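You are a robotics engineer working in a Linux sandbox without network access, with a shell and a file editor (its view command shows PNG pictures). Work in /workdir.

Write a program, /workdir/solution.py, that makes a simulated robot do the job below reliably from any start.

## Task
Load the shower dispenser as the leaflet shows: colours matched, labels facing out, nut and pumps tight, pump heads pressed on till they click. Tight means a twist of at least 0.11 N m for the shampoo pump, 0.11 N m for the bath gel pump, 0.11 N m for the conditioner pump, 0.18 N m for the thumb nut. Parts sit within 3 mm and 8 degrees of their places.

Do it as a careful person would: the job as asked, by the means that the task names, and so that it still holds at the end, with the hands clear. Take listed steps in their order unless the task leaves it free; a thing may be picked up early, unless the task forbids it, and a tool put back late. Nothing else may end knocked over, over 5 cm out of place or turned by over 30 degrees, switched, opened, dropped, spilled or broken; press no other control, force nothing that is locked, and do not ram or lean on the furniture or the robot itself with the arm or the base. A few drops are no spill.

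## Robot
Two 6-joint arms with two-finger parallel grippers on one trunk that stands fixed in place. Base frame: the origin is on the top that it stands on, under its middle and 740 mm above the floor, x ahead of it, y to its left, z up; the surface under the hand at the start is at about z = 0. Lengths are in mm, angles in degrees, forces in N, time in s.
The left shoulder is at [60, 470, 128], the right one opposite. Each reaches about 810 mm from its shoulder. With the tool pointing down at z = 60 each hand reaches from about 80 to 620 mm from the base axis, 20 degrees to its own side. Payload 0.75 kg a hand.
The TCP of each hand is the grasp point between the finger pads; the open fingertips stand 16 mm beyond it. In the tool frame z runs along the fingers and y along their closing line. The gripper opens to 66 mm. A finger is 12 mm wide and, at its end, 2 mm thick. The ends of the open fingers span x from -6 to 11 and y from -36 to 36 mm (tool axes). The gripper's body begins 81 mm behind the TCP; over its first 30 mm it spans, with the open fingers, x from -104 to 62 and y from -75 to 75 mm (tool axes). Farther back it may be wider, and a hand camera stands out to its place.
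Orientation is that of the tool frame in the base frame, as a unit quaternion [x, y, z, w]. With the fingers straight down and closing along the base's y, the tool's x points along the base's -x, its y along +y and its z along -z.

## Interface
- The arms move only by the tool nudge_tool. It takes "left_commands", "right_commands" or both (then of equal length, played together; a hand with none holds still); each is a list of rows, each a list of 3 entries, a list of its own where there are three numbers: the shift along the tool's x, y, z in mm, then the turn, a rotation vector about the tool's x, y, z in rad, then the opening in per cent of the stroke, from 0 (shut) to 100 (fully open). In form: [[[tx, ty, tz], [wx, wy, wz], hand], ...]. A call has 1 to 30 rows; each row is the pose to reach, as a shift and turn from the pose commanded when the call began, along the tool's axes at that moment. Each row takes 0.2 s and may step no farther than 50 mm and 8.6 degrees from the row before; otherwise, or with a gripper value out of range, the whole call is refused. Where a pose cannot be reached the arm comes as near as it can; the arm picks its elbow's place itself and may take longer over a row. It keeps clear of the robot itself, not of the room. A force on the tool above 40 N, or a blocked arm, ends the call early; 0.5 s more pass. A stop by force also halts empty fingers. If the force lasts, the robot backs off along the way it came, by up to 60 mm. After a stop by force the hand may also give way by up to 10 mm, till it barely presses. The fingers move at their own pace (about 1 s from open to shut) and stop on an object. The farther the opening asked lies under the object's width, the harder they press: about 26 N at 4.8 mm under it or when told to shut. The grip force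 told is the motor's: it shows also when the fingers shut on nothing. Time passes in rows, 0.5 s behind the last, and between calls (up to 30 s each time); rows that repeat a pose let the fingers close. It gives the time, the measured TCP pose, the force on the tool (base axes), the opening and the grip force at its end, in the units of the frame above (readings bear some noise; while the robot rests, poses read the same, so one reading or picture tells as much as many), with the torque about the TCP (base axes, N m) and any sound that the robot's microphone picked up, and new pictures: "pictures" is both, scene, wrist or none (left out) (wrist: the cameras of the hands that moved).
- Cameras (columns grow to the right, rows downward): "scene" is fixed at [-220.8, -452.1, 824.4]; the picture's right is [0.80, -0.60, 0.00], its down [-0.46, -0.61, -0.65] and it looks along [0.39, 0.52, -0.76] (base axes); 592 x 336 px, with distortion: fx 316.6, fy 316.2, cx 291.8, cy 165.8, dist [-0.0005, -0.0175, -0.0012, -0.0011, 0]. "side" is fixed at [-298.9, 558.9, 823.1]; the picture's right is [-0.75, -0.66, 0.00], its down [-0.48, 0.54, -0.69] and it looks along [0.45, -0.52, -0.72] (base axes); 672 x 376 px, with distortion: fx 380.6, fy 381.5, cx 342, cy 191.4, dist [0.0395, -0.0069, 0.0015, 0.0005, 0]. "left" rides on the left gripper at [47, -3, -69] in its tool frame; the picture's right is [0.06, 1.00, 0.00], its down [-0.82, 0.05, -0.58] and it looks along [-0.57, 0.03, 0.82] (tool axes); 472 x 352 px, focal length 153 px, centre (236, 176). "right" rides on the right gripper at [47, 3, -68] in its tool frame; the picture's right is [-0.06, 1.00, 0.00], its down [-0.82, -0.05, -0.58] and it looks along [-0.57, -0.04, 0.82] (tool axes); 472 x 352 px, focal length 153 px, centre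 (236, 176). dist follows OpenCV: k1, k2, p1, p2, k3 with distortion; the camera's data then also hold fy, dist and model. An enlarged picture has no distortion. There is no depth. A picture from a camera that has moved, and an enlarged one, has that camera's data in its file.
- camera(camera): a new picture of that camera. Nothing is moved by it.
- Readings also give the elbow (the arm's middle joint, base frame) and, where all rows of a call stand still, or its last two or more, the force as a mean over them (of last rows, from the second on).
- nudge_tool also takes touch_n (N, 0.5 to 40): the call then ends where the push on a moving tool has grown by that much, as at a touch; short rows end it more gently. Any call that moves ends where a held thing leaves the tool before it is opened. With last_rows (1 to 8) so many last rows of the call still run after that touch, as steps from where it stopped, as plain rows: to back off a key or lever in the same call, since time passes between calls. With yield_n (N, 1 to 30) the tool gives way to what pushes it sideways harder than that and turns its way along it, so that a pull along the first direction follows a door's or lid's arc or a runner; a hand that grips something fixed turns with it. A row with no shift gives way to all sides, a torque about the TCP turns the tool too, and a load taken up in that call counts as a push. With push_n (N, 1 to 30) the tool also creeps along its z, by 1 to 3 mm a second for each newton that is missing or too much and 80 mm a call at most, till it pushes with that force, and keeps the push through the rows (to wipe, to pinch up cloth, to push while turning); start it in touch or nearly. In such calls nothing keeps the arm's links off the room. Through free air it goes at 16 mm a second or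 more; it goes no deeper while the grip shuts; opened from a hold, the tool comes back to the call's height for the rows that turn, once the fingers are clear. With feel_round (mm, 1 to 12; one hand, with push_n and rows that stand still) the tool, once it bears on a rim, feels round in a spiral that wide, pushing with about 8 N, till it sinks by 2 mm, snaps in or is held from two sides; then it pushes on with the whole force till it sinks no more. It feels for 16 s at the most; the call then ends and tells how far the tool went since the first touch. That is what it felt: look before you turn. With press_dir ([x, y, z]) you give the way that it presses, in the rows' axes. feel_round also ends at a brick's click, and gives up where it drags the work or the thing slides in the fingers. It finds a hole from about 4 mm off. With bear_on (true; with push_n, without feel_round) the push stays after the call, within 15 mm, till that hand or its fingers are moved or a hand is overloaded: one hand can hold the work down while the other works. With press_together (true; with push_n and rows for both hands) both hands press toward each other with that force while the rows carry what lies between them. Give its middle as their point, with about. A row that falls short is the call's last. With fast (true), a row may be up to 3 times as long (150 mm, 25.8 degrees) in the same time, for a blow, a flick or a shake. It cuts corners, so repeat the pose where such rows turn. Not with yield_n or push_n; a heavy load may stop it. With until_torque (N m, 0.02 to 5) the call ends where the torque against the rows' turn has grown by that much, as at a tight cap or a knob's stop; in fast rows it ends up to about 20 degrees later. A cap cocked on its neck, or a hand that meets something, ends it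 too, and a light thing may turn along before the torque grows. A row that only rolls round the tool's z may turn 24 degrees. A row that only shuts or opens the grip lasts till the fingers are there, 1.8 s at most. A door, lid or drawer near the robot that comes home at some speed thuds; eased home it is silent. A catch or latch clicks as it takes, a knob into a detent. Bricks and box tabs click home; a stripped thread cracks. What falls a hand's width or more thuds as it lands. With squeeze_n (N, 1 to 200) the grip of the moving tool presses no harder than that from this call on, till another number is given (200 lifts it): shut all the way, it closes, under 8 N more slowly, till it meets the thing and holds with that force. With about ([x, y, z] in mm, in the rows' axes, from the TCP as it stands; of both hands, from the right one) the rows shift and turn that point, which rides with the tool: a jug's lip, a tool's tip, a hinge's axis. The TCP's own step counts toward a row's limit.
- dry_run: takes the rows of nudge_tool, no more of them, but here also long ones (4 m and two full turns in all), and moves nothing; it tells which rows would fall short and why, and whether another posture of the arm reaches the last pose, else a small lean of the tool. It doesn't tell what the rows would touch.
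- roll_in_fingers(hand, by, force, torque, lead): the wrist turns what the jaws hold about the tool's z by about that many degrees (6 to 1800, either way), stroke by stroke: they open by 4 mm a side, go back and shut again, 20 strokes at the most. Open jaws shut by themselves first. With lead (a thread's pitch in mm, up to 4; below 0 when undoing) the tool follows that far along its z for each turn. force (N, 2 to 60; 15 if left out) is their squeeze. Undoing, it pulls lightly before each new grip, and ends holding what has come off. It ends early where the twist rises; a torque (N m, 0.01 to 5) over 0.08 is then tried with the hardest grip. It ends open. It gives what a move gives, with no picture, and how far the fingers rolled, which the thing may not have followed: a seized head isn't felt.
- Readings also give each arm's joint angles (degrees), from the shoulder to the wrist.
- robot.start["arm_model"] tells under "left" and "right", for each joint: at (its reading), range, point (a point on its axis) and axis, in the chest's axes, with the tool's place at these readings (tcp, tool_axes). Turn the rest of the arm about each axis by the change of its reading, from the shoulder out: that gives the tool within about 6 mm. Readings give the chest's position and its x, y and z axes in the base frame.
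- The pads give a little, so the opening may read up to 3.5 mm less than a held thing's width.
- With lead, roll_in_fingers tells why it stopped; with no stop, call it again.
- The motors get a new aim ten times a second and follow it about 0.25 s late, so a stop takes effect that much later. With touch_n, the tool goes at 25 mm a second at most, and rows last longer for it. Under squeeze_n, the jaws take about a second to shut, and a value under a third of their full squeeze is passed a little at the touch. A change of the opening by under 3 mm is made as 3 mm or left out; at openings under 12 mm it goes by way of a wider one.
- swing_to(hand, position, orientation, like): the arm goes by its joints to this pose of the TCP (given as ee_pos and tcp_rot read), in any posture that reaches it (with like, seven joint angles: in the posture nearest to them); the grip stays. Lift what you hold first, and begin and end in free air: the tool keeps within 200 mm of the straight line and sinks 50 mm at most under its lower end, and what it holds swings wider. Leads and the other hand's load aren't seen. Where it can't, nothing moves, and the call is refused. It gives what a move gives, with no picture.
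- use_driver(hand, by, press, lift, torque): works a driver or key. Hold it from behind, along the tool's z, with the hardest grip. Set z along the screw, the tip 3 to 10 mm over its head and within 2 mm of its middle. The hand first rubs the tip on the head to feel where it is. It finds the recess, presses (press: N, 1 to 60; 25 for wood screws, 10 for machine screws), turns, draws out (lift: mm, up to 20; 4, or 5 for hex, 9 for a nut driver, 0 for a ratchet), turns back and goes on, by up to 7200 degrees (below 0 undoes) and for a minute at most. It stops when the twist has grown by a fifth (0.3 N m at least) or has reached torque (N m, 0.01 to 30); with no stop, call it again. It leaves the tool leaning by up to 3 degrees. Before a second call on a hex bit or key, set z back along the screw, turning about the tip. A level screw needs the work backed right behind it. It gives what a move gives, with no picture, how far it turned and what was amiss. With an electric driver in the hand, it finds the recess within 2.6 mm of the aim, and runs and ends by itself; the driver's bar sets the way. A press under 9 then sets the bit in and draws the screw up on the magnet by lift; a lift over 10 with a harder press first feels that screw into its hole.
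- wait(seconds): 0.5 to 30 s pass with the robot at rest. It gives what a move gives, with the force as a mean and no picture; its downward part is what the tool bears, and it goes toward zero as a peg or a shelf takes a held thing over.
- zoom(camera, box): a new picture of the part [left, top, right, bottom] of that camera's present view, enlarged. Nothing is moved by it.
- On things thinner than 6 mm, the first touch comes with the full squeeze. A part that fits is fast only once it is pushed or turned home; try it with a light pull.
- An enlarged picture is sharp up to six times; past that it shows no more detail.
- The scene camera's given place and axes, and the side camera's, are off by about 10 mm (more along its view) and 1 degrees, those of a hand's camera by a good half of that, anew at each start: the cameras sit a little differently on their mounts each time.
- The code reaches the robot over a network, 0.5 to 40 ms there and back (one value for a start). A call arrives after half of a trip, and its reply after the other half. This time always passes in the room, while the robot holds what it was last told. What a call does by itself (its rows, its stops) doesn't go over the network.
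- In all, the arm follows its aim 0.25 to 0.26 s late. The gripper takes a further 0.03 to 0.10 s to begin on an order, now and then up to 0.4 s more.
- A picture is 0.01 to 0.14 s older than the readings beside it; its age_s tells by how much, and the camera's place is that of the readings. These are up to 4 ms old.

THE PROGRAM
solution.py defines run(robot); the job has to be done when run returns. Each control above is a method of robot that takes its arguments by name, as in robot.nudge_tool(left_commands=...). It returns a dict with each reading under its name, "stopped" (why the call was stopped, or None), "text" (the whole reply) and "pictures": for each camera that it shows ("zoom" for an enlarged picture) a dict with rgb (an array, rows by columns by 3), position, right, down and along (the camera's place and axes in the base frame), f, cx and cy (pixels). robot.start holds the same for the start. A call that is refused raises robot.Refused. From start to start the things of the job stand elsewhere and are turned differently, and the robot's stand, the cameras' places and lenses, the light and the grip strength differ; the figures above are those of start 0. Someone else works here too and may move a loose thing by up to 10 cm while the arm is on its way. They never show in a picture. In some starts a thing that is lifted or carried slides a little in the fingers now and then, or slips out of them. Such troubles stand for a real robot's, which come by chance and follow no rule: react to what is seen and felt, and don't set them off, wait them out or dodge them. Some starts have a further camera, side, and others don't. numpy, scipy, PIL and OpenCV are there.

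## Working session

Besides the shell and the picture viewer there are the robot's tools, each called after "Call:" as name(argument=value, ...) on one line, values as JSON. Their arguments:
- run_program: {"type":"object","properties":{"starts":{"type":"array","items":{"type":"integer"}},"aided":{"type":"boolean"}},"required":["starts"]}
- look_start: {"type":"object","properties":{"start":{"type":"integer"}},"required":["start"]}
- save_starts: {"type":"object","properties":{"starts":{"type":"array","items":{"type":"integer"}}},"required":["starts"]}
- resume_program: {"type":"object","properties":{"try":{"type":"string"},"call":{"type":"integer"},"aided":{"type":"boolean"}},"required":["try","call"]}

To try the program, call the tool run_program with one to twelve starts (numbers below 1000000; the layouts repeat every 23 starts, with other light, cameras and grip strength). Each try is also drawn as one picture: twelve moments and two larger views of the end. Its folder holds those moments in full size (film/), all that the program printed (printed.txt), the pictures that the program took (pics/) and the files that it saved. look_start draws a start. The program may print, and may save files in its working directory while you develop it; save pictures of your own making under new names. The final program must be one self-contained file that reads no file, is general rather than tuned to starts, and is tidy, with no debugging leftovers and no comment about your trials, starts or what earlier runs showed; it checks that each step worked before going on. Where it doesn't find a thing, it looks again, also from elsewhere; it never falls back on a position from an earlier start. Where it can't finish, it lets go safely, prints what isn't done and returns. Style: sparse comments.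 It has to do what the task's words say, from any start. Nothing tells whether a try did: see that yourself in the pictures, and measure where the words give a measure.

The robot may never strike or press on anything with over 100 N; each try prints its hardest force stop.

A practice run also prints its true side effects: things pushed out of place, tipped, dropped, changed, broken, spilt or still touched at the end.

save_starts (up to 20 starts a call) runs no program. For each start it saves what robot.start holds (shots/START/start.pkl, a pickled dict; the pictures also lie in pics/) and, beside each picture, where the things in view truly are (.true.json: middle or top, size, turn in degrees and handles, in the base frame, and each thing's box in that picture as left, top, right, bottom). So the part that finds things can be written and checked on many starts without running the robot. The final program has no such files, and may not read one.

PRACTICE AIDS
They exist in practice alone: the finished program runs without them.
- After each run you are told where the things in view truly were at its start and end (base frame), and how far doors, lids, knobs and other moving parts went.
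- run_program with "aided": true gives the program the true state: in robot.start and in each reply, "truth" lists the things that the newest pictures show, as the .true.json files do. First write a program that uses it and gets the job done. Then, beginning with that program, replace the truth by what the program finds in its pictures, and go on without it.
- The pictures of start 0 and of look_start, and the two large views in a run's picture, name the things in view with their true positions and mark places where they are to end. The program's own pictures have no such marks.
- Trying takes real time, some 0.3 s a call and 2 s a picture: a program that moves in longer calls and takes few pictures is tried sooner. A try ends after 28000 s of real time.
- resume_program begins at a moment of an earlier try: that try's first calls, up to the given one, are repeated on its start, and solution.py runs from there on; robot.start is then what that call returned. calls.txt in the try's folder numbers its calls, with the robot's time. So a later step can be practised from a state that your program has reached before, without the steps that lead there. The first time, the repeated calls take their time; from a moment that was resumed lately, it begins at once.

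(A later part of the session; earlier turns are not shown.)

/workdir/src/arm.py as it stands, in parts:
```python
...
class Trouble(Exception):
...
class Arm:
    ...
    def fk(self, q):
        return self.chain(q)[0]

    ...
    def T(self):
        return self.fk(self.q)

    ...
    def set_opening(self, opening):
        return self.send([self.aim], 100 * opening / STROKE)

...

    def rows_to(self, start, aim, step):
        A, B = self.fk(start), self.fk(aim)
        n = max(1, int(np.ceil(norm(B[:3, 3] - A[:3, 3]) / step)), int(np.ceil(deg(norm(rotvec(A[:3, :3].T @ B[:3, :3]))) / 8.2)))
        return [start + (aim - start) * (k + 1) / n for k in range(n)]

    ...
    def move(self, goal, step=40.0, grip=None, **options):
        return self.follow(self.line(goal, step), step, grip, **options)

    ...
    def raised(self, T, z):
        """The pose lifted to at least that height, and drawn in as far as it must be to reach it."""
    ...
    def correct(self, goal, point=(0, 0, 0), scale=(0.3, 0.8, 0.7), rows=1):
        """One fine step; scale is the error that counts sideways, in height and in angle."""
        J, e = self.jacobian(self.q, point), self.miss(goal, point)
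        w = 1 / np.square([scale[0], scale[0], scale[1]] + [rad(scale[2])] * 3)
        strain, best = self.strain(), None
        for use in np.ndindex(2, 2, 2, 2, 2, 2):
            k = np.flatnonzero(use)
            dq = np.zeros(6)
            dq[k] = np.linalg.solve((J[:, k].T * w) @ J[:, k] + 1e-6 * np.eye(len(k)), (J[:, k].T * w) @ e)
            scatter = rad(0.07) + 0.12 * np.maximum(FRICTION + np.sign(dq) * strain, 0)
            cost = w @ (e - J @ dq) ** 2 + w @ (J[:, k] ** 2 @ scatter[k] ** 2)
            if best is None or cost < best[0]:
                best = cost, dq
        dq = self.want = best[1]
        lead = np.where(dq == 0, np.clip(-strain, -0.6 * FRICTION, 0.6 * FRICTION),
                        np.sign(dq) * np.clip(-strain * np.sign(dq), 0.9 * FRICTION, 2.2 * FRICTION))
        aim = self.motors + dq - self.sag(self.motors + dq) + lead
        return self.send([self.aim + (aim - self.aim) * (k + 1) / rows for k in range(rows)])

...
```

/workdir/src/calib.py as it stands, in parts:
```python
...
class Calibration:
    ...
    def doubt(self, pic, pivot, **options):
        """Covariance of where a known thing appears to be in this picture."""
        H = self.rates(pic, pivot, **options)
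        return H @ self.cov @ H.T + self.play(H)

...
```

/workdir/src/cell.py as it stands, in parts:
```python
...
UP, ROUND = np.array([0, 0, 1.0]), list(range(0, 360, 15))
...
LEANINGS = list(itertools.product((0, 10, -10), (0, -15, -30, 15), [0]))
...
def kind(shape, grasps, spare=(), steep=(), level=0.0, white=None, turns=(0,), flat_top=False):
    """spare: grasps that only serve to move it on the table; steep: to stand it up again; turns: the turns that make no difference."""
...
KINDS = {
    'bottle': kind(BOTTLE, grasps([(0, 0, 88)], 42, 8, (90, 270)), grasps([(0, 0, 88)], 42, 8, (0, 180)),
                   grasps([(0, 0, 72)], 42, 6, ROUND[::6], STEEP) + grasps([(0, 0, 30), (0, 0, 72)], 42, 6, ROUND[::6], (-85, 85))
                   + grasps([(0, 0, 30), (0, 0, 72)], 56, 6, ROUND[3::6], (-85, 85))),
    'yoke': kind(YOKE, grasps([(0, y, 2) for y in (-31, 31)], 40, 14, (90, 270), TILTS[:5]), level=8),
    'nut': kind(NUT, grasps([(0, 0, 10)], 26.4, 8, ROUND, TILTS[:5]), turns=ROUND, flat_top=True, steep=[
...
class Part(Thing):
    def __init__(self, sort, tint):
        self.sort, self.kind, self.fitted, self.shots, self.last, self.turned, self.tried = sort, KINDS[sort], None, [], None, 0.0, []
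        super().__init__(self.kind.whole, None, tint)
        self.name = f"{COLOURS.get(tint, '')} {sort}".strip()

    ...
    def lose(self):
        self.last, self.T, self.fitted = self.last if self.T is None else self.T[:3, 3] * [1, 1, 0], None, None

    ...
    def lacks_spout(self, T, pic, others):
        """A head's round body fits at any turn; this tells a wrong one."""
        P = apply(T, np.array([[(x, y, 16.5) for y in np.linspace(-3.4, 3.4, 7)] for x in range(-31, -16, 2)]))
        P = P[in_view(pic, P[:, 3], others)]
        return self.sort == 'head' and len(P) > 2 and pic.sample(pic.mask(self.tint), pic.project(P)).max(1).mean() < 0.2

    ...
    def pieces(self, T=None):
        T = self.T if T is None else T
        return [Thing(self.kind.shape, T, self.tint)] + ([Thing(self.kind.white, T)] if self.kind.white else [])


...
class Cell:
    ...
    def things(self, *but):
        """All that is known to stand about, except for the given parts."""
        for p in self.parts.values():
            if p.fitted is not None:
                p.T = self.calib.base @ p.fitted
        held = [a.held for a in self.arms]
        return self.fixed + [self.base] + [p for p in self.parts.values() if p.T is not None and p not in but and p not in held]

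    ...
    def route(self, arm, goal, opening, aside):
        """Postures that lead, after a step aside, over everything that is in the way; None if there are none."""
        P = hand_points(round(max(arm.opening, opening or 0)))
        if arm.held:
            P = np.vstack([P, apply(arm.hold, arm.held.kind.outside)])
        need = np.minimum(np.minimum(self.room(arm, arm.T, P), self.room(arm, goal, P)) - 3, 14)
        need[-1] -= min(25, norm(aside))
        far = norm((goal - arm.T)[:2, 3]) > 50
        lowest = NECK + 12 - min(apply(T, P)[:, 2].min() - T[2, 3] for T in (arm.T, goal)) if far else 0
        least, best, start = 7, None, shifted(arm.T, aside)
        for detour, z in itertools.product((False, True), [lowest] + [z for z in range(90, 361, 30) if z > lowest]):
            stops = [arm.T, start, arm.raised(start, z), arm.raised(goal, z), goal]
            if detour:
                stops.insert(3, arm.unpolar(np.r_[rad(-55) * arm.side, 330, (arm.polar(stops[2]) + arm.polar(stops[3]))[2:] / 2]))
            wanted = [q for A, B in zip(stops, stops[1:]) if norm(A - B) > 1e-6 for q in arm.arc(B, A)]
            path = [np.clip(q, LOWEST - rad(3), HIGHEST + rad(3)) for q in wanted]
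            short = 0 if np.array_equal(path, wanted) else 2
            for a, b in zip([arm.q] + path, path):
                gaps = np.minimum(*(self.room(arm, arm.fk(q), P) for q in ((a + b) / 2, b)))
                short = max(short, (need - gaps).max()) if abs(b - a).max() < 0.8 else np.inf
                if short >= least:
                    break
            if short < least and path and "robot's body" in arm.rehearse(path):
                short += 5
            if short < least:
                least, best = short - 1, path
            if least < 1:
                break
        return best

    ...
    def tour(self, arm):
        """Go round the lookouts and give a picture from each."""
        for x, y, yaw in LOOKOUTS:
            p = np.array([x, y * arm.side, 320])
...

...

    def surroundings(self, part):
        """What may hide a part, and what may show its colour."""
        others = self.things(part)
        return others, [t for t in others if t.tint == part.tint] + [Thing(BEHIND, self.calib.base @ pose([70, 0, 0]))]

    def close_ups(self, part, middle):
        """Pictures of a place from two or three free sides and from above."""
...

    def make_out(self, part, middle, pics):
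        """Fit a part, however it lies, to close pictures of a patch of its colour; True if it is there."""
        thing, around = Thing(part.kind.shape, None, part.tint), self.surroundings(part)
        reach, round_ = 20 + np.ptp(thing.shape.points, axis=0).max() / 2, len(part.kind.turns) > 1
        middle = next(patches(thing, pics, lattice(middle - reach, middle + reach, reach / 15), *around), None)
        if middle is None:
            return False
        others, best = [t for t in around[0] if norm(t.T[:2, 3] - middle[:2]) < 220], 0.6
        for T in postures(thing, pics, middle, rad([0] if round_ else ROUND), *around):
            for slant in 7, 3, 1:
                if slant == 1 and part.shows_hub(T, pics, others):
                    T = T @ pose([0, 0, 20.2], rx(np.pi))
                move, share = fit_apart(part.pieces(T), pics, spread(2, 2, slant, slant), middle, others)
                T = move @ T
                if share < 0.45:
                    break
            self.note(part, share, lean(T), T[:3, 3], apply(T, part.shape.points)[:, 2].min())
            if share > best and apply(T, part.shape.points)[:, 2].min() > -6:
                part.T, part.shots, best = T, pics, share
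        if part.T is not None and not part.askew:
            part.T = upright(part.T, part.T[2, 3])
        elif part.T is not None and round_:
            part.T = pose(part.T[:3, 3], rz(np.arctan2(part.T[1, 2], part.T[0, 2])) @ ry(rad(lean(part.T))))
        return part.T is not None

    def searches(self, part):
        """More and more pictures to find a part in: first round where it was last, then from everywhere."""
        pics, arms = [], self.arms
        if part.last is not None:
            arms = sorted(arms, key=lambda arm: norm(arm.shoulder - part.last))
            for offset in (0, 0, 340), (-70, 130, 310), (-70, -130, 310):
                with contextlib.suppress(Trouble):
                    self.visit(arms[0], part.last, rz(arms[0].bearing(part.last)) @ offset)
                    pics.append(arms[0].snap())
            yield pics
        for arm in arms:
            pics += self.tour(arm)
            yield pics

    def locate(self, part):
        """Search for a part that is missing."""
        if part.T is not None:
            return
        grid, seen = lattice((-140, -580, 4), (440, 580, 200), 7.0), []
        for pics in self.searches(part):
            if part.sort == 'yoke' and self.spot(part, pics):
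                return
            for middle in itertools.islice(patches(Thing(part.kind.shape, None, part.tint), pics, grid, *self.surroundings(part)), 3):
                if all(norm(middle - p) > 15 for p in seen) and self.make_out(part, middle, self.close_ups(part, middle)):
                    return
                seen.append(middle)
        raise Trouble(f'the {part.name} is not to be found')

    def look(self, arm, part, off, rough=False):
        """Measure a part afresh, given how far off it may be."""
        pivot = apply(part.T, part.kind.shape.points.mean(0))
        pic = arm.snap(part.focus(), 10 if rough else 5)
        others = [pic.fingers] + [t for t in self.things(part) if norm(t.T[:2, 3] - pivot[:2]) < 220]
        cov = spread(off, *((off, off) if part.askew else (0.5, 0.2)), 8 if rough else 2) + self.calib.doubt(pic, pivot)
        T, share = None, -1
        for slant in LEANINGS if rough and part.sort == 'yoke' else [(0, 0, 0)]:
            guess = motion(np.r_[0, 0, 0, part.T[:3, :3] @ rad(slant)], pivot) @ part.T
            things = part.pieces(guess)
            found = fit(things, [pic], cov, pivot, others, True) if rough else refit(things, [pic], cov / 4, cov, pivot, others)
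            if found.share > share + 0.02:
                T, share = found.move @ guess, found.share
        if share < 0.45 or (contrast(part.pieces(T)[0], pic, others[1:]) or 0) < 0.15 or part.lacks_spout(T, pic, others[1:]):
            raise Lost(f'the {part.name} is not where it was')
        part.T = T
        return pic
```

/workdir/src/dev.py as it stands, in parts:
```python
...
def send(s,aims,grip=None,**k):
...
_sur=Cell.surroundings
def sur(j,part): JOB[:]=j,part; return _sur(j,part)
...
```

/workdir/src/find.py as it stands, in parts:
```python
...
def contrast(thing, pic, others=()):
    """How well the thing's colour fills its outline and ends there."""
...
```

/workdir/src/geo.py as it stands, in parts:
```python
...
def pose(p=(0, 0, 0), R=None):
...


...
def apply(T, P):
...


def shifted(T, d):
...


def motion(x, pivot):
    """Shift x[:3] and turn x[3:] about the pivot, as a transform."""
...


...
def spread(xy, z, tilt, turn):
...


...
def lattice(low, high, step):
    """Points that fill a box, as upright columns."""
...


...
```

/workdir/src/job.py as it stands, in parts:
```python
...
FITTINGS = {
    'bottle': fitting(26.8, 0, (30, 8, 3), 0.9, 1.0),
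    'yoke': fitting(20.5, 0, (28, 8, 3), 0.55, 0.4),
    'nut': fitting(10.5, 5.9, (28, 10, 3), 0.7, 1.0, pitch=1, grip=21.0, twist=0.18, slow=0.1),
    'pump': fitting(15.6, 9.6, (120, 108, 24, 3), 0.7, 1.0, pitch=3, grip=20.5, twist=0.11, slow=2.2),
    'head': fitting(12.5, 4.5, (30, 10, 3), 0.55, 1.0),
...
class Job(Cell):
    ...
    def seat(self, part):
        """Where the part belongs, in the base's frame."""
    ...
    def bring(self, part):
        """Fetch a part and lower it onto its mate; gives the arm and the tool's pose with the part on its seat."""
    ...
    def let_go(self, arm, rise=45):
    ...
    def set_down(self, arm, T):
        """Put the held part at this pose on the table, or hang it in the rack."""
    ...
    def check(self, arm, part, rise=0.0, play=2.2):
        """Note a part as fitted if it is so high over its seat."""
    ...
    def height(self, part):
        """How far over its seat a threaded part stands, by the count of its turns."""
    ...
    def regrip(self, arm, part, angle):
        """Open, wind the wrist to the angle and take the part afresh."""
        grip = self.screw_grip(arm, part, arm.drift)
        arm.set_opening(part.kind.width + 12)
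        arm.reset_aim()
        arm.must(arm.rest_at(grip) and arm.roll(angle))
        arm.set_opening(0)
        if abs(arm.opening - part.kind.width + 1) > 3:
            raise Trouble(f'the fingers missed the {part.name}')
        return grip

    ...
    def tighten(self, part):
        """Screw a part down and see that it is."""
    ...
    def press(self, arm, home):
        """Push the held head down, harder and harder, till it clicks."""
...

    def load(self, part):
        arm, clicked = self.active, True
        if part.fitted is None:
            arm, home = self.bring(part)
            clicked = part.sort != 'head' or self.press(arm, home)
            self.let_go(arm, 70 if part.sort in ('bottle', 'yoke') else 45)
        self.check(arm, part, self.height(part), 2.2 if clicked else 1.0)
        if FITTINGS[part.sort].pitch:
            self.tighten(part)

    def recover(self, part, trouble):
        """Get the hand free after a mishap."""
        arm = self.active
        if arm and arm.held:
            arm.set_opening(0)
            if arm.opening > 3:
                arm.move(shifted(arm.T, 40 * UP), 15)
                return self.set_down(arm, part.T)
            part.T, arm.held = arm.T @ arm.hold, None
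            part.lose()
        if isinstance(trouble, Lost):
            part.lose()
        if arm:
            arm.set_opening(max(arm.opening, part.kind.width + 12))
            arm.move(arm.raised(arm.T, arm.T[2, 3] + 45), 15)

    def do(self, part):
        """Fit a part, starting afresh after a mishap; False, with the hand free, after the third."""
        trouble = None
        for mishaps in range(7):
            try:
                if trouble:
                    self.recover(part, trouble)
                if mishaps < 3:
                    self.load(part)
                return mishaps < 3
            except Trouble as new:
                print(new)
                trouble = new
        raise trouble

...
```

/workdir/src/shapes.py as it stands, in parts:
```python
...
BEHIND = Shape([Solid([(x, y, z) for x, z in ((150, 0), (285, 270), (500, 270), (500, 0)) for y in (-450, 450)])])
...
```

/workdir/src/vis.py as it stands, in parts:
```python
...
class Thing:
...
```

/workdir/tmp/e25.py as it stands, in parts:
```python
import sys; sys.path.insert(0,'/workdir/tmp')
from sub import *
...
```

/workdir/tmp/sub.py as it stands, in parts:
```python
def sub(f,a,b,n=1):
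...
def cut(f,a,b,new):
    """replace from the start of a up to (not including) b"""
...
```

```bash
cd /workdir; cat src/shapes.py src/find.py src/dev.py
```

```text
from vis import *


# ---------------------------------------------------------------- the parts

PITCH, FLOOR, RIM, SHOULDER, NECK, STUD_X, STUD_TOP, RACK_TOP = 60.0, 8.0, 34.8, 105.5, 126.0, 52.0, 129.0, 112.3


def hole(r, z, at=(0, 0), outline=False):
    return border(ring(r, z, at, 24), (0, 1), (-1, 0), outline)


def underside(*radii):
    return [edge for r in radii for edge in border(ring(r, 0, n=24), (0, -1), (0, -1))]


def base_shape():
    """Origin under the middle pocket; the post stands at +x."""
    wide, long, top, rim, bore, low = 28.0, 88.1, RIM, 23.7, 22.0, RIM - 2.5
    solids = [block(-33, 69.1, -109.7, 109.7, 2, 9, 1), turned([(8.9, 9), (8.9, 113.5)], (STUD_X, 0)),
              turned([(2.8, 113.5), (2.8, STUD_TOP - 0.6), (2.2, STUD_TOP)], (STUD_X, 0))]
    solids += [turned([(4, 9), (4, 10.3)], (x, y)) for x in (-24.8, 60) for y in (-100.3, 100.3)]
    walls = [(bore, wide, 3 - long, long - 3), (3 - wide, wide - 3, PITCH + bore, long), (-wide, wide, bore, PITCH - bore)]
    for s in 1, -1:
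        for box, bevel in zip(walls, (rim - bore) * np.array([[1, 0, 0, 0], [0, 0, 1, 0], [0, 0, 1, -1]])):
            solids.append(Solid(np.vstack([oblong(*box, FLOOR), oblong(*box, low), oblong(*(box + bevel), top)]) * [s, s, 1], False))
    edges = border(ring(8.9, 113.5, (STUD_X, 0))) + border(ring(2.5, STUD_TOP, (STUD_X, 0), 12)) + border(oblong(-wide, wide, -long, long, top, 5))
    for y in -PITCH, 0, PITCH:
        edges += border(oblong(-rim, rim, y - rim, y + rim, top, 2), (0, 1), (-0.8, 0.6))
        edges += border(oblong(-bore, bore, y - bore, y + bore, low, 1.5), (-0.8, 0.6), (-1, 0))
    return Shape(solids, edges)


def bottle_shape():
    """The label is on the -x face."""
    levels = [(0, 1), (1, 0), (101, 0), (103.7, 0.75), (105.7, 2.8), (106.5, 5.6)]
    body = Solid(np.vstack([oblong(i - 21, 21 - i, i - 21, 21 - i, z, max(4.2 - i, 0.5)) for z, i in levels]))
    label = [np.array([-21.05, y, z]) for y, z in ((-16.3, 38.7), (16.3, 38.7), (16.3, 92.3), (-16.3, 92.3))]
    return Shape([body, turned([(11.7, 106.5), (11.7, NECK - 0.7), (11.2, NECK)])],
                 hole(8.9, NECK) + [(a, b, [-1, 0, 0], [-1, 0, 0], False) for a, b in zip(label, label[1:] + label[:1])])


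def yoke_shape():
    """Origin under the middle hole; the tab points to +x."""
    tab = np.array([[20, -20, 5], [64, -11.9, 5], [64, 11.9, 5], [20, 20, 5]])
    loop = np.vstack([oblong(-20, 20, -88, 88, 5, 7.8), tab])
    edges = border(loop, outline=True) + border(loop - [0, 0, 5], (0, -1), (1, 0), True)
    holes = [((0, y), 12.85) for y in (-PITCH, 0, PITCH)] + [((STUD_X, 0), 3.8)]
    for at, r in holes:
        edges += hole(r, 5, at, True) + border(ring(r, 0, at, 24), (0, -1), (-1, 0), True)
    return Shape([block(-20, 20, -88, 88, 0, 5, 7.8, False), Solid(np.vstack([tab, tab - [0, 0, 5]]), False)], edges, holes)


def head_shape():
    """The spout points to -x."""
    spout = [(x, y, z) for x, i in ((-10, 0), (-33, 0), (-34.2, 1)) for y, z, _ in oblong(i - 3.9, 3.9 - i, 13 + i, 19.9 - i, 0, 1.5 - i)]
    return Shape([turned([(12.1, 12.4), (12.6, 12.9), (12.6, 19), (10.6, 21)]), turned([(9.5, 0), (9.5, 12.4)]), Solid(spout)],
                 border(ring(10.6, 21), (0, 1), (0.7, 0.7)) + underside(5.6, 9.4))


def finger_shape(opening):
    """Both fingers, in the tool frame."""
    solids, edges = [], []
    for s in 1, -1:
        tip, knuckle, root = ([np.array([2.4 + x, s * (opening / 2 + y), z]) for x, y in ((a, near), (b, far), (-b, far), (-a, near))]
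                              for a, b, near, far, z in ((5.06, 5.06, 0, 1.5, 16), (16, 11.2, 3.07, 14.6, -14), (27, 20, 3.07, 22, -42)))
        solids += [Solid(tip + knuckle, False), Solid(knuckle + root + [p - [0, 0, 28] for p in root], False)]
        inner, outer, front = [0, -s, 0], [0, s, 0.3], [1, 0, 0.3]
        edges += [(tip[1], knuckle[1], front, outer, True), (tip[0], tip[1], front, [0, 0, 1], True),
                  (tip[0], tip[3], inner, [0, 0, 1], True), (tip[3], knuckle[3], inner, [-1, 0, 0.3], True),
                  (tip[0], knuckle[0], inner, front, True)]
    return Shape(solids, edges)


BASE, BOTTLE, YOKE, HEAD = base_shape(), bottle_shape(), yoke_shape(), head_shape()
NUT = Shape([turned([(12.8, 5.2), (13.2, 5.7), (13.2, 14.7), (13, 15)]), turned([(7.5, 0), (7.9, 0.4), (7.9, 5.2)])],
            hole(3.3, 15) + border(ring(13, 15)) + underside(4.3, 7.5))
COLLAR = Shape([turned([(15.5, 0), (15.6, 16.4), (14.58, 17.6)])], border(ring(14.58, 17.6), (0, 1), (0.7, 0.7)))
STEM = Shape([turned([(4.06, 17.6), (4.06, 34.7), (3.03, 35.7)]), turned([(7.54, -18.3), (7.54, 0)]), turned([(2.47, -102.3), (2.47, -18.3)])],
             border(ring(3.03, 35.7, n=16), (0, 1), (0.7, 0.7)))
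RACK = Shape([block(-21.4, 21.4, -89, 89, 96, RACK_TOP, 1), block(-26, 26, -104, 104, 0, 3, 1)]
             + [block(-19.6, 19.6, y - 3.6, y + 3.6, 3, 96) for y in (-85.5, 85.5)],
             border(oblong(-21.4, 21.4, -89, 89, RACK_TOP)) + border(oblong(-26, 26, -104, 104, 3)))
HAND_BODY = [block(-20, 20, -72, 72, -92, -70), block(-32, 22, -30, 30, -200, -92),
             block(-110, -30, -22, 22, -145, -95), block(40, 62, -8, 8, -86, -63)]
STAND = Shape([turned([(48, 0), (48, 25), (25, 60), (25, 110)]), Solid(np.vstack([ring(26, 90), ring(30, 600, (-177, 0))]))]
              + [turned(p, (60, y)) for y in (-470, 470) for p in ([(100, 0), (100, 8)], [(62, 0), (62, 165)])])
SHUNNED = Shape([turned([(106, 0), (106, 10), (84, 60), (84, 125), (72, 165)], (60, y)) for y in (-470, 470)])
BEHIND = Shape([Solid([(x, y, z) for x, z in ((150, 0), (285, 270), (500, 270), (500, 0)) for y in (-450, 450)])])


def skin(solids, step):
    """Points along the edges of convex pieces."""
    P = []
    for s in solids:
        for a, b in {tuple(sorted(e)) for f in ConvexHull(s.points).simplices for e in zip(f, np.roll(f, 1))}:
            P.append(np.linspace(s.points[a], s.points[b], 2 + int(norm(s.points[a] - s.points[b]) / step)))
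    P = np.vstack(P)
    return P[np.unique((P / step * 2).round(), axis=0, return_index=True)[1]]


@functools.lru_cache
def hand_points(opening):
    fingers = finger_shape(opening).solids
    return np.vstack([skin(fingers[::2], 6), skin(fingers[1::2], 14), skin(HAND_BODY, 20)])
from calib import *


# ---------------------------------------------------------------- finding things

def contrast(thing, pic, others=()):
    """How well the thing's colour fills its outline and ends there."""
    P, normal, outer = outline(thing, pic, [pic.fingers, *others], 1.5)
    if outer.sum() < 8:
        return None
    uv, normal, m = pic.project(P[outer])[None], normal[outer], pic.mask(thing.tint)
    reach = max(1.5, 0.14 * norm(uv[0].std(0)))
    return float((pic.sample(m, uv - reach * normal) - pic.sample(m, uv + reach * normal)).mean())


def in_view(pic, P, others=()):
    ok = pic.inside(pic.project(P), 5)
    for other in [pic.fingers, *others]:
        if ok.any():
            ok[ok] = ~other.hides(pic.eye, P[ok], 2)
    return ok


def candidates(thing, rest, pics, others):
    """Poses, resting so, that put the thing on a patch of its colour in most pictures."""
    P = apply(rest, thing.shape.cloud(70))
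    core, size = P.mean(0), np.sqrt(2 * P.var(0).sum())
    spots = []
    for pic in pics:
        _, _, stats, middles = cv2.connectedComponentsWithStats(np.uint8(pic.mask(thing.tint) > 0.42))
        p = pic.on_level(middles[1:], core[2])
        area = stats[1:, 4] / (pic.f * size / np.maximum((p - pic.eye) @ pic.T[:3, 2], 1)) ** 2
        p = p[(area > 0.2) & (area < 6) & (norm(p - pic.eye, axis=1) < 650) & (stats[1:, 4] > 5)]
        spots += list(p[in_view(pic, p, others)])
    if not spots:
        return
    spots, count = np.array(spots), len(P)
    P = np.vstack([P, apply(rest, thing.shape.cloud(50, 12, 24))])
    turns = np.array([rz(a) for a in rad(np.arange(0, 360, 15))])
    Q = spots[:, None, None] + ((P - core) @ turns.transpose(0, 2, 1))[None]
    cover, seen = np.zeros(Q.shape[:2]), np.full(len(spots), 0.7)
    for pic in pics:
        weight = in_view(pic, spots, others) * (350 / np.maximum(norm(spots - pic.eye, axis=1), 350)) ** 3
        m = pic.sample(pic.mask(thing.tint), pic.project(Q).reshape(len(spots), -1, 2)).reshape(Q.shape[:3])
        cover, seen = cover + weight[:, None] * (m[..., :count].mean(2) - 0.8 * m[..., count:].mean(2)), seen + weight
    cover /= seen[:, None]
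    for _ in range(4):
        i, k = np.unravel_index(cover.argmax(), cover.shape)
        if cover[i, k] > 0.08:
            yield pose(spots[i] - turns[k] @ core, turns[k]) @ rest, spots[i], size
        cover[norm(spots - spots[i], axis=1) < size] = 0


def detect(thing, rest, pics, others, allowed):
    """The likeliest pose of a thing that rests so, and a score for it (0 to 1)."""
    best = None, 0.0
    for T, spot, size in candidates(thing, rest, pics, others):
        near = sorted((p for p in pics if in_view(p, spot[None], others)[0]), key=lambda p: norm(p.eye - spot))[:4]
        x, _ = rough_fit([thing.at(T)], near, spread(3 + size / 6, 2, 0.3, 14), spot, others, 200)
        T = motion(x, spot) @ T
        scores = [c for c in (contrast(thing.at(T), p, others) for p in near) if c is not None]
        score = sum(scores) / (len(scores) + 0.5)
        if score > best[1] and allowed(T):
            best = T, score
    return best


def evidence(thing, pic, P, others, backdrop):
    """How much of the thing's colour shows at the points (n x m x 3), and where nothing else can hide or feign it."""
    span = np.ptp(thing.shape.points, axis=0).max() * pic.f / min(350, norm(pic.eye - P.mean((0, 1))))
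    closed = cv2.morphologyEx(pic.mask(thing.tint), cv2.MORPH_CLOSE, cv2.getStructuringElement(cv2.MORPH_ELLIPSE, (int(0.15 * span) * 2 + 1,) * 2))
    uv = pic.project(P)
    shown, valid = pic.sample(closed, uv), pic.inside(uv)
    valid[valid] = in_view(pic, P[valid], others)
    for other in backdrop:
        valid[valid] = ~other.hides(pic.eye, pic.on_level(uv[valid], 0), 4)
    return shown, valid


def patches(thing, pics, grid, others, backdrop):
    """Middles of the places in a lattice where most pictures show the thing's colour; likeliest first."""
    span, total, seen = np.ptp(thing.shape.points, axis=0).max(), 0, 0.7
    for pic in pics:
        shown, valid = evidence(thing, pic, grid, others, backdrop)
        weight = valid * (350 / np.maximum(norm(grid - pic.eye, axis=2), 350)) ** 3
        total, seen = total + weight * ramp(shown, 0.3, 0.8), seen + weight
    spots, score = grid[total > 1.05], (total / seen)[total > 1.05]
    while len(spots) and score.max() > 0.3:
        near = norm(spots - spots[score.argmax()], axis=1) < span + 10
        yield np.average(spots[near], 0, np.maximum(score[near] - 0.75 * score.max(), 0))
        score[near] = 0


def postures(thing, pics, middle, spins, others, backdrop):
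    """Poses near a middle, of any slant and unlike each other, whose shadow pictures match the thing's colour best."""
    shape = thing.shape
    core, cell = shape.cloud(70).mean(0), norm(np.ptp(shape.points, axis=0)) / 44
    turns = np.array([rz(a) @ ry(b) @ rz(c) for b in rad(range(0, 181, 12)) for c in spins
                      for a in np.linspace(0, 2 * np.pi, 1 + int(29 * np.sin(b)), endpoint=False)])
    score, pull, hold = np.zeros(len(turns)), np.zeros((len(turns), 3)), 0.01 * np.eye(3)
    for pic in pics:
        axes = np.linalg.svd((middle - pic.eye)[None])[2][1:]
        way, cells = (middle - pic.eye) / norm(middle - pic.eye) ** 2, np.dstack(np.mgrid[-40:41, -40:41][::-1])
        shown, valid = evidence(thing, pic, middle + cell * cells @ axes, others, backdrop)
        field, hold = np.float32((shown - 0.55) * valid), hold + axes.T @ axes
        for k, R in enumerate(turns):
            shadow = np.zeros((57, 57), np.float32)
            for P in ((s.points - core) @ R.T for s in shape.solids):
                uv = P @ axes.T / (1 + P @ way)[:, None] / cell
                cv2.fillConvexPoly(shadow, cv2.convexHull(np.int32(16 * (0.98 * uv + 28))), 1, shift=4)
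            _, best, _, at = cv2.minMaxLoc(cv2.matchTemplate(field, shadow, cv2.TM_CCORR))
            score[k], pull[k] = score[k] + best, pull[k] + cell * (np.array(at) - 12) @ axes
    for _ in range(6):
        k = score.argmax()
        yield pose(middle + np.linalg.solve(hold, pull[k]) - turns[k] @ core, turns[k])
        score[((turns * turns[k]).sum(1)[:, 2 * (len(spins) == 1):] > 0.85).all(1)] = -np.inf
import sys,os,time,pickle,json,traceback
import job,cell,find,calib,vis
from job import *
from devvis import draw
np.set_printoptions(suppress=True,linewidth=220,precision=2)
class Proxy:
    def __init__(s,robot,n=0): s._r=robot; s.start=robot.start; s.Refused=robot.Refused; s.n=n; s.t=0; s.truth={}; s.spent=0; s.calls=[]
    def __getattr__(s,n):
        f=getattr(s._r,n)
        def g(**k):
            s.n+=1; t0=time.time(); r=f(**k); s.spent+=time.time()-t0; s.t=r.get('time_s',s.t)
            for t in r.get('truth') or []: s.truth[t['name']]=t
            txt=r.get('text',''); s.calls.append((s.n,n,k,{a:b for a,b in r.items() if a not in('pictures','truth')}))
            extra=[l for l in txt.split('\n') if l and not l.startswith(('left','right','time','chest','picture','Picture'))]
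            if n not in('zoom','camera') and (r.get('stopped') or (n!='dry_run' and 'out of reach' in txt) or 'sound' in txt or 'heard' in txt): log('  !',n,str(r.get('stopped'))[:90],[e for e in extra if not e.startswith('stopped')])
            return r
        return g
LOG=None; ROBOT=None; DEPTH=[0]; NP=[0]; SAVE=True; CK=True
def log(*a):
    global LOG
    if LOG is None: LOG=open('log.txt','w')
    print('%4d %5.1f'%(ROBOT.n,ROBOT.t)+'  '*DEPTH[0],*a,file=LOG,flush=True)
def G(g): return '[%s | %s]'%(' '.join('%.1f'%v for v in g[:3]),' '.join('%.1f'%v for v in deg(g[3:])))
_fit=vis.fit
def tfit(things,pics,cov,pivot=None,others=(),rough=False,width=None):
    f=_fit(things,pics,cov,pivot,others,rough,width); NP[0]+=1; who=sys._getframe(1).f_code.co_name; who=sys._getframe(2).f_code.co_name if who=='refit' else who
    log('fit#%d'%NP[0],who,things[0].tint,'R' if rough else '','%.2f n%d'%(f.share,f.count),G(f.x),'sd',G(np.sqrt(np.diag(f.cov))))
    if SAVE:
        os.makedirs('fits',exist_ok=True)
        cv2.imwrite('fits/%03d.jpg'%NP[0],np.hstack([draw(p,[t.at(f.move@t.T) for t in things],others,1) for p in pics]),[1,88])
        if SAVE>1: pickle.dump(([(t.T,t.tint,t.shape) for t in things],[(np.uint8(p.rgb),p.T,p.f,p.centre,p.table) for p in pics],cov,pivot,[(o.T,o.tint,o.shape) for o in others],rough,f.x),open('fits/%03d.pkl'%NP[0],'wb'))
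    return f
for m in(job,cell,find,calib,vis): m.fit=tfit
def show(x):
    if isinstance(x,(Part,Arm)): return x.name
    if isinstance(x,np.ndarray): return 'T(%s y%.0f l%.0f)'%(x[:3,3].round(1),deg(heading(x)),lean(x)) if x.shape==(4,4) else G(x) if x.shape==(6,) else str(x) if x.size<8 else '..'
    if isinstance(x,SimpleNamespace): return '{'+', '.join(show(v) for v in list(vars(x).values())[:4])+'}'
    if isinstance(x,(tuple,list)): return '('+', '.join(show(v) for v in x[:4])+')'
    return '%.1f'%x if isinstance(x,float) else str(x)[:90] if isinstance(x,(str,int,bool,np.bool_,type(None),Exception)) else '..'
def trace(cls,name,after=None,head=True):
    f=getattr(cls,name)
    def g(self,*a,**k):
        if head: log('>',name,*map(show,a))
        DEPTH[0]+=head
        try: r=f(self,*a,**k)
        finally: DEPTH[0]-=head
        if after: log('<',name,after(self,r,*a,**k))
        return r
    setattr(cls,name,g)
SKIP='work_off use route things nearest gaps stance seat tour base go look visit spot see_base park steps note mate dispenser label_signs plan regrip view locate room height screw_grip bear may_stand free_spots stroke surroundings close_ups searches plan_relay'.split()
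for c in(Cell,Job):
    for n in list(vars(c)):
        if callable(vars(c)[n]) and not n.startswith('_') and n not in SKIP: trace(c,n,(lambda s,r,*a,**k:show(r)) if n in('plan_to_seat','slide_in','press','draw_up','screw','relay','make_out','lay_down') else None,n not in('home','look_in_hand','plan_to_seat'))
trace(Job,'home',lambda s,r,arm,*a,**k:'miss '+G(arm.miss(r,arm.hold[:3,3]))+' hold '+show(arm.hold)+' op %.1f'%arm.opening,False)
trace(Cell,'spot',lambda s,r,p,*a,**k:p.name+' '+show(p.T),False)
trace(Cell,'go',lambda s,r,arm,goal,*a,**k:arm.name+' '+show(goal)+' q%s'%deg(arm.q).round(),False)
trace(Arm,'settle',lambda s,r,goal,point=(0,0,0),*a,**k:str(r)+' '+G(s.miss(goal,point)),False)
trace(Arm,'set_opening',lambda s,r,o:'%.1f -> %.1f %.0fN'%(o,s.opening,s.squeeze),False)
_correct=Arm.correct
def correct(s,goal,point=(0,0,0),*a,**k):
    e,q0,s0,a0=s.miss(goal,point),s.motors.copy(),s.strain(),s.aim.copy(); r=_correct(s,goal,point,*a,**k)
    if FINELOG: log('   fine',G(e),'want',deg(s.want),'got',deg(s.motors-q0),'s0',deg(s0),'s1',deg(s.strain()))
    return r
Arm.correct=correct; FINELOG=True
def truth(j,*names):
    j.robot.camera(camera='scene')
    for n,t in j.robot.truth.items():
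        if any(k in n for k in names): log('TRUTH',n,t['centre'],'yaw',t['yaw']+90,'tilt',t['tilt'],t['foot_top_z'],{k:v for k,v in t.items() if k not in('name','centre','yaw','tilt','foot_top_z','box','size')})
def note(j,part,*a):
    arm=j.active
    t=[t for n,t in j.robot.truth.items() if part and n.endswith(part.name)]
    log('note',sys._getframe(1).f_code.co_name,*[np.round(np.asarray(x,float),2) for x in a],'tq',arm.reply[arm.name+'_torque'][2],'tw %.2f'%arm.twist,'F',arm.reply[arm.name+'_ft_force'],*(t and (t[0]['centre'],t[0]['foot_top_z'],t[0]['yaw']+90,t[0]['tilt'])))
Job.note=note
def attach(j,robot):
    j.robot=robot
    for a in j.arms: a.robot=robot
def checkpoint(j,name):
    r=j.robot; attach(j,None)
    try: pickle.dump((j,r.n),open(f'ck_{name}.pkl','wb'))
    finally: attach(j,r)
    log('== checkpoint',name,'call',r.n)
def _setstate(p,d):
    if 'rgb' in d: d['pixels']=np.uint8(d.pop('rgb')); d.pop('masks',0)
    p.__dict__.update(d)
Picture.__setstate__=_setstate
def begin(robot,resume=None,at=None):
    global ROBOT
    if resume:
        j,n=pickle.load(open(resume,'rb')); ROBOT=Proxy(robot,n); attach(j,ROBOT)
        for p in j.parts.values(): p.kind=KINDS[p.sort]; p.shape=p.kind.whole; p.tried=getattr(p,'tried',[])
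        if at: ROBOT.n=at
        for a in j.arms: a.read(robot.start)
        return j
    ROBOT=Proxy(robot); return Job(ROBOT)

JOBS=[]; _do=Job.do
def do(j,p):
    r=_do(j,p)
    if r: j.done.append(p); log('== done',p.name); CK and checkpoint(j,p.sort+'_'+p.tint)
    else: log('== put off',p.name)
    return r
Job.do=do
def main(robot,resume=None,at=None,only=None,hook=None):
    t0=time.time(); j=begin(robot,resume,at); out='ok'; hook and hook(j)
    try:
        if not resume: j.survey(); j.order=j.steps(); j.done=[]; CK and checkpoint(j,'survey')
        left=[p for p in j.order if p not in j.done and not(only and p.sort not in only)]; JOBS.append(j)
        while left:
            try: j.work_off(left)
            except Trouble as e:
                p=left.pop(0); log('== FAILED',p.name,e); print('FAILED',p.name)
                if p.sort in('bottle','yoke'): raise
                if p.sort=='pump' and j.parts['head',p.tint] in left: left.remove(j.parts['head',p.tint])
                j.withdraw()
        j.park(j.active)
    except Exception: log(traceback.format_exc()); out=traceback.format_exc()[-200:]
    pickle.dump(j.robot.calls,open('calls.pkl','wb'))
    import resource; print(out,'MB',resource.getrusage(0).ru_maxrss//1024,'real',round(time.time()-t0),'in calls',round(j.robot.spent),time.strftime('%H:%M:%S',time.gmtime(t0)))


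DROPS={}
_send=Arm.send
def send(s,aims,grip=None,**k):
    left=DROPS.get(s.held.name) if s.held else None
    if left and s.grip==0 and grip is None:
        if left[0]>=len(aims): left[0]-=len(aims)
        else:
            n=left.pop(0); aims=list(aims[:n+3])[:30]; aims+= [aims[-1]]*max(0,n+3-len(aims)); rows=s.rows(aims)
            for r in rows[s.name+'_commands'][n:]: r[2]=min(100,(s.opening+6)/.66)
            s.read(s.robot.nudge_tool(**rows)); s.aim=np.array(aims[-1]); _send(s,[s.aim]*2,0); s.lose_aim()
            s.reply['stopped']='injected drop'; log('!! drop',s.held.name,show(s.T@s.hold)); return False
    return _send(s,aims,grip,**k)
Arm.send=send
def true_of(j,part):
    n={'bottle':f'square {part.name}','pump':part.name,'head':part.name.replace('head','pump head'),'yoke':'locking yoke','nut':'thumb nut'}[part.sort]
    t=j.robot.truth.get(n); return t and dict(c=t['centre'],tilt=t['tilt'],yaw=t['yaw']+90,z=t['foot_top_z'])
MID={'bottle':[0,0,63],'pump':[0,0,-33.3],'head':[-10.6,0,10.5],'yoke':[22,0,2.5],'nut':[0,0,7.5]}
def strip(p): return dict(rgb=np.uint8(p.rgb),T=p.T,f=p.f,centre=p.centre,table=p.table,tool=p.tool,opening=p.opening)
_patches=cell.patches; NS=[0]; JOB=[None,None]
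_sur=Cell.surroundings
def sur(j,part): JOB[:]=j,part; return _sur(j,part)
Cell.surroundings=sur
def patches_(thing,pics,grid,*a):
    j,part=JOB; NS[0]+=1; os.makedirs('sets',exist_ok=True)
    pickle.dump(dict(key=(part.sort,part.tint),pics=[strip(p) for p in pics],low=grid[0,0],high=grid[-1,-1],step=grid[0,1,2]-grid[0,0,2],base=j.calib.base,truth=true_of(j,part),
        parts={k:p.T for k,p in j.parts.items() if p is not part},fixed=[t.T for t in j.fixed]),open('sets/%03d.pkl'%NS[0],'wb'))
    out=list(itertools.islice(_patches(thing,pics,grid,*a),3)); log('patches #%d'%NS[0],part.name,np.round(out).tolist(),'truth',true_of(j,part)); return iter(out)
cell.patches=patches_
trace(Cell,'make_out',lambda s,r,p,*m:'%s mid %s truth %s'%(show(p.T),r and apply(p.T,MID[p.sort]).round(),true_of(s,p)),False)

_ls=Part.lacks_spout
def ls(p,T,pic,others):
    if p.sort=='head':
        P = apply(T, np.array([[(x, y, 16.5) for y in np.linspace(-3.4, 3.4, 7)] for x in range(-31, -16, 2)])); P=P[in_view(pic,P[:,3],others)]
        log('spout',p.tint,len(P),'%.2f'%(pic.sample(pic.mask(p.tint),pic.project(P)).max(1).mean() if len(P) else -1))
    return _ls(p,T,pic,others)
Part.lacks_spout=ls
```

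```bash
cd /workdir; cp -r src tmp/src_bak_0255; cat > tmp/e26.py <<'EOF'
import sys; sys.path.insert(0,'/workdir/tmp')
from sub import *
# 1 table in route
sub('cell.py','''        need = np.minimum(np.minimum(self.room(arm, arm.T, P), self.room(arm, goal, P)) - 3, 14)
''','''
        def room(T):
            return np.r_[apply(T, P)[:, 2].min(), self.room(arm, T, P)]

        need = np.minimum(np.minimum(room(arm.T), room(goal)) - 3, 14)
''')
sub('cell.py','''gaps = np.minimum(*(self.room(arm, arm.fk(q), P) for q in ((a + b) / 2, b)))''','''gaps = np.minimum(room(arm.fk((a + b) / 2)), room(arm.fk(b)))''')
# 2 tilt in look
sub('cell.py','''        cov = spread(off, *((off, off) if part.askew else (0.5, 0.2)), 8 if rough else 2) + self.calib.doubt(pic, pivot)
''','''        height, slant = (off, off) if part.sort == 'yoke' else (1.5, 0.7) if part.askew else (0.5, 0.2)
        cov = spread(off, height, slant, 8 if rough else 2) + self.calib.doubt(pic, pivot)
''')
sub('cell.py','''        for slant in LEANINGS if rough and part.sort == 'yoke' else [(0, 0, 0)]:
            guess = motion(np.r_[0, 0, 0, part.T[:3, :3] @ rad(slant)], pivot) @ part.T
''','''        for leaning in LEANINGS if rough and part.sort == 'yoke' else [(0, 0, 0)]:
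            guess = motion(np.r_[0, 0, 0, part.T[:3, :3] @ rad(leaning)], pivot) @ part.T
''')
sub('cell.py','''        if share < 0.45 or (contrast(part.pieces(T)[0], pic, others[1:]) or 0) < 0.15 or part.lacks_spout(T, pic, others[1:]):
''','''        colour = contrast(part.pieces(T)[0], pic, others[1:])
        if share < 0.45 or (share < 0.6 if colour is None else colour < 0.15) or part.lacks_spout(T, pic, others[1:]):
''')
# 3 dropped over its seat
sub('cell.py','''        self.sort, self.kind, self.fitted, self.shots, self.last, self.turned, self.tried = sort, KINDS[sort], None, [], None, 0.0, []
''','''        self.sort, self.kind, self.shots, self.tried, self.last = sort, KINDS[sort], [], [], None
        self.fitted, self.turned, self.clicked = None, 0.0, False
''')
cut('job.py','''    def load(self, part):''','''    def do(self, part):''','''    def load(self, part):
        arm = self.active
        if part.fitted is None:
            arm, home = self.bring(part)
            part.clicked = part.sort == 'head' and self.press(arm, home)
            self.let_go(arm, 70 if part.sort in ('bottle', 'yoke') else 45)
        self.check(arm, part, self.height(part), 1.0 if part.sort == 'head' and not part.clicked else 2.2)
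        if FITTINGS[part.sort].pitch:
            self.tighten(part)

    def recover(self, part, trouble):
        """Get the hand free after a mishap. What has left the fingers right over its seat is first looked for there."""
        arm = self.active
        if arm and arm.held:
            arm.set_opening(0)
            if arm.opening > 3:
                arm.move(shifted(arm.T, 40 * UP), 15)
                return self.set_down(arm, part.T)
            part.T, arm.held, seat = arm.T @ arm.hold, None, self.seat(part)
            if norm((part.T - self.calib.base @ seat)[:2, 3]) < 12:
                part.fitted = shifted(seat, self.height(part) * UP)
            else:
                part.lose()
        elif isinstance(trouble, Lost):
            part.lose()
        if arm:
            arm.set_opening(max(arm.opening, part.kind.width + 12))
            arm.move(arm.raised(arm.T, arm.T[2, 3] + 45), 15)

''')
sub('job.py','''            raise Trouble(f'the fingers missed the {part.name}')
        return grip''','''            raise (Trouble if part.turned else Lost)(f'the fingers missed the {part.name}')
        return grip''')
# 4 behind the base
sub('cell.py','''    def surroundings(self, part):
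        """What may hide a part, and what may show its colour."""
        others = self.things(part)
        return others, [t for t in others if t.tint == part.tint] + [Thing(BEHIND, self.calib.base @ pose([70, 0, 0]))]
''','''    def surroundings(self, part, depth):
        """What may hide a part, and what may show its colour; depth is how far back the search goes."""
        others = self.things(part)
        return others, [t for t in others if t.tint == part.tint] + [Thing(BEHIND, self.calib.base @ pose([depth, 0, 0]))]
''')
sub('cell.py','''    def make_out(self, part, middle, pics):''','''    def make_out(self, part, middle, pics, around):''')
sub('cell.py','''        thing, around = Thing(part.kind.shape, None, part.tint), self.surroundings(part)
''','''        thing = Thing(part.kind.shape, None, part.tint)
''')
sub('cell.py','''            yield pics
        for arm in arms:
            pics += self.tour(arm)
            yield pics
''','''            yield pics, self.surroundings(part, 70)
        for arm in arms:
            pics += self.tour(arm)
            yield pics, self.surroundings(part, 70)
        yield pics, self.surroundings(part, 250)
''')
sub('cell.py','''        for pics in self.searches(part):''','''        for pics, around in self.searches(part):''')
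sub('cell.py','''pics, grid, *self.surroundings(part)), 3):''','''pics, grid, *around), 3):''')
sub('cell.py','''self.make_out(part, middle, self.close_ups(part, middle)):''','''self.make_out(part, middle, self.close_ups(part, middle), around):''')
sub('cell.py','''lattice((-140, -580, 4), (440, 580, 200), 7.0)''','''lattice((-140, -580, 4), (480, 580, 200), 7.0)''')
sub('dev.py','''def sur(j,part): JOB[:]=j,part; return _sur(j,part)''','''def sur(j,part,*a): JOB[:]=j,part; return _sur(j,part,*a)''')
sub('dev.py','''p.tried=getattr(p,'tried',[])''','''p.tried=getattr(p,'tried',[]); p.clicked=getattr(p,'clicked',p.fitted is not None)''')
# 5 row steps
sub('arm.py','''    def rows_to(self, start, aim, step):
        A, B = self.fk(start), self.fk(aim)
        n = max(1, int''','''    def rows_to(self, start, aim, step, least=1):
        A, B = self.fk(start), self.fk(aim)
        n = max(least, int''')
sub('arm.py','''        return self.send([self.aim + (aim - self.aim) * (k + 1) / rows for k in range(rows)])''','''        return self.send(self.rows_to(self.aim, aim, 40, rows))''')
EOF
python tmp/e26.py; grep -n "Refused" -B3 -A3 runs/055_start*/log.txt | grep -v "^--" | cut -c1-250 | head -40; grep -n "surroundings\|make_out" tmp/t_*.py | head
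```

```text
runs/055_start58/log.txt-1624-    return self._answer()
runs/055_start58/log.txt-1625-           ~~~~~~~~~~~~^^
runs/055_start58/log.txt:1627:    raise Refused(got["refused"])
runs/055_start58/log.txt:1628:Refused: row 1 steps farther than a row can; nothing moved
runs/055_start58/log.txt-1629-
tmp/t_hub.py:20:    j.make_out(part,(d['low']+d['high'])/2,pics)
tmp/t_hub2.py:9:    j.make_out(part,(d['low']+d['high'])/2,pics); data.append((j,part,pics,part.T@FLIP))
tmp/t_out.py:6:        out=list(itertools.islice(patches(Thing(part.kind.shape,None,part.tint),pics,lattice((-140, -580, 4), (440, 580, 200), 7.0),*j.surroundings(part)),3))
tmp/t_out.py:9:    ok=j.make_out(part,(d['low']+d['high'])/2,pics)
tmp/t_show.py:5:    j.make_out(part,(d['low']+d['high'])/2,pics)
```

```bash
cd /workdir; sed -n 1570,1628p runs/055_start58/log.txt | cut -c1-220
```

```text
           ~~~~~~~^^^^^^
  File "/workdir/src/dev.py", line 98, in do
    r=_do(j,p)
  File "/workdir/src/dev.py", line 45, in g
    try: r=f(self,*a,**k)
           ~^^^^^^^^^^^^^
  File "/workdir/src/job.py", line 511, in do
    self.load(part)
    ~~~~~~~~~^^^^^^
  File "/workdir/src/dev.py", line 45, in g
    try: r=f(self,*a,**k)
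           ~^^^^^^^^^^^^^
  File "/workdir/src/job.py", line 480, in load
    arm, home = self.bring(part)
                ~~~~~~~~~~^^^^^^
  File "/workdir/src/dev.py", line 45, in g
    try: r=f(self,*a,**k)
           ~^^^^^^^^^^^^^
  File "/workdir/src/job.py", line 291, in bring
    if way or not self.relay(part):
                  ~~~~~~~~~~^^^^^^
  File "/workdir/src/dev.py", line 45, in g
    try: r=f(self,*a,**k)
           ~^^^^^^^^^^^^^
  File "/workdir/src/job.py", line 139, in relay
    self.set_down(way.arm, way.goal)
    ~~~~~~~~~~~~~^^^^^^^^^^^^^^^^^^^
  File "/workdir/src/dev.py", line 45, in g
    try: r=f(self,*a,**k)
           ~^^^^^^^^^^^^^
  File "/workdir/src/job.py", line 324, in set_down
    arm.settle(goal, arm.hold[:3, 3], 1.0, 2.0, 1.5, 4)
    ~~~~~~~~~~^^^^^^^^^^^^^^^^^^^^^^^^^^^^^^^^^^^^^^^^^
  File "/workdir/src/dev.py", line 45, in g
    try: r=f(self,*a,**k)
           ~^^^^^^^^^^^^^
  File "/workdir/src/arm.py", line 271, in settle
    if not self.correct(goal, point, (side, height, angle), 1 + int(norm(e[:3]) / 15 + deg(norm(e[3:])) / 5)):
           ~~~~~~~~~~~~^^^^^^^^^^^^^^^^^^^^^^^^^^^^^^^^^^^^^^^^^^^^^^^^^^^^^^^^^^^^^^^^^^^^^^^^^^^^^^^^^^^^^^
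  File "/workdir/src/dev.py", line 61, in correct
    e,q0,s0,a0=s.miss(goal,point),s.motors.copy(),s.strain(),s.aim.copy(); r=_correct(s,goal,point,*a,**k)
                                                                             ~~~~~~~~^^^^^^^^^^^^^^^^^^^^^
  File "/workdir/src/arm.py", line 259, in correct
    return self.send([self.aim + (aim - self.aim) * (k + 1) / rows for k in range(rows)])
           ~~~~~~~~~^^^^^^^^^^^^^^^^^^^^^^^^^^^^^^^^^^^^^^^^^^^^^^^^^^^^^^^^^^^^^^^^^^^^^
  File "/workdir/src/dev.py", line 132, in send
    return _send(s,aims,grip,**k)
  File "/workdir/src/arm.py", line 105, in send
    self.read(self.robot.nudge_tool(**self.rows(aims[k:k + 30]), **options))
              ~~~~~~~~~~~~~~~~~~~~~^^^^^^^^^^^^^^^^^^^^^^^^^^^^^^^^^^^^^^^^
  File "/workdir/src/dev.py", line 11, in g
    s.n+=1; t0=time.time(); r=f(**k); s.spent+=time.time()-t0; s.t=r.get('time_s',s.t)
                              ~^^^^^
           ~~~~~~~~~~~~^^
Refused: row 1 steps farther than a row can; nothing moved
```

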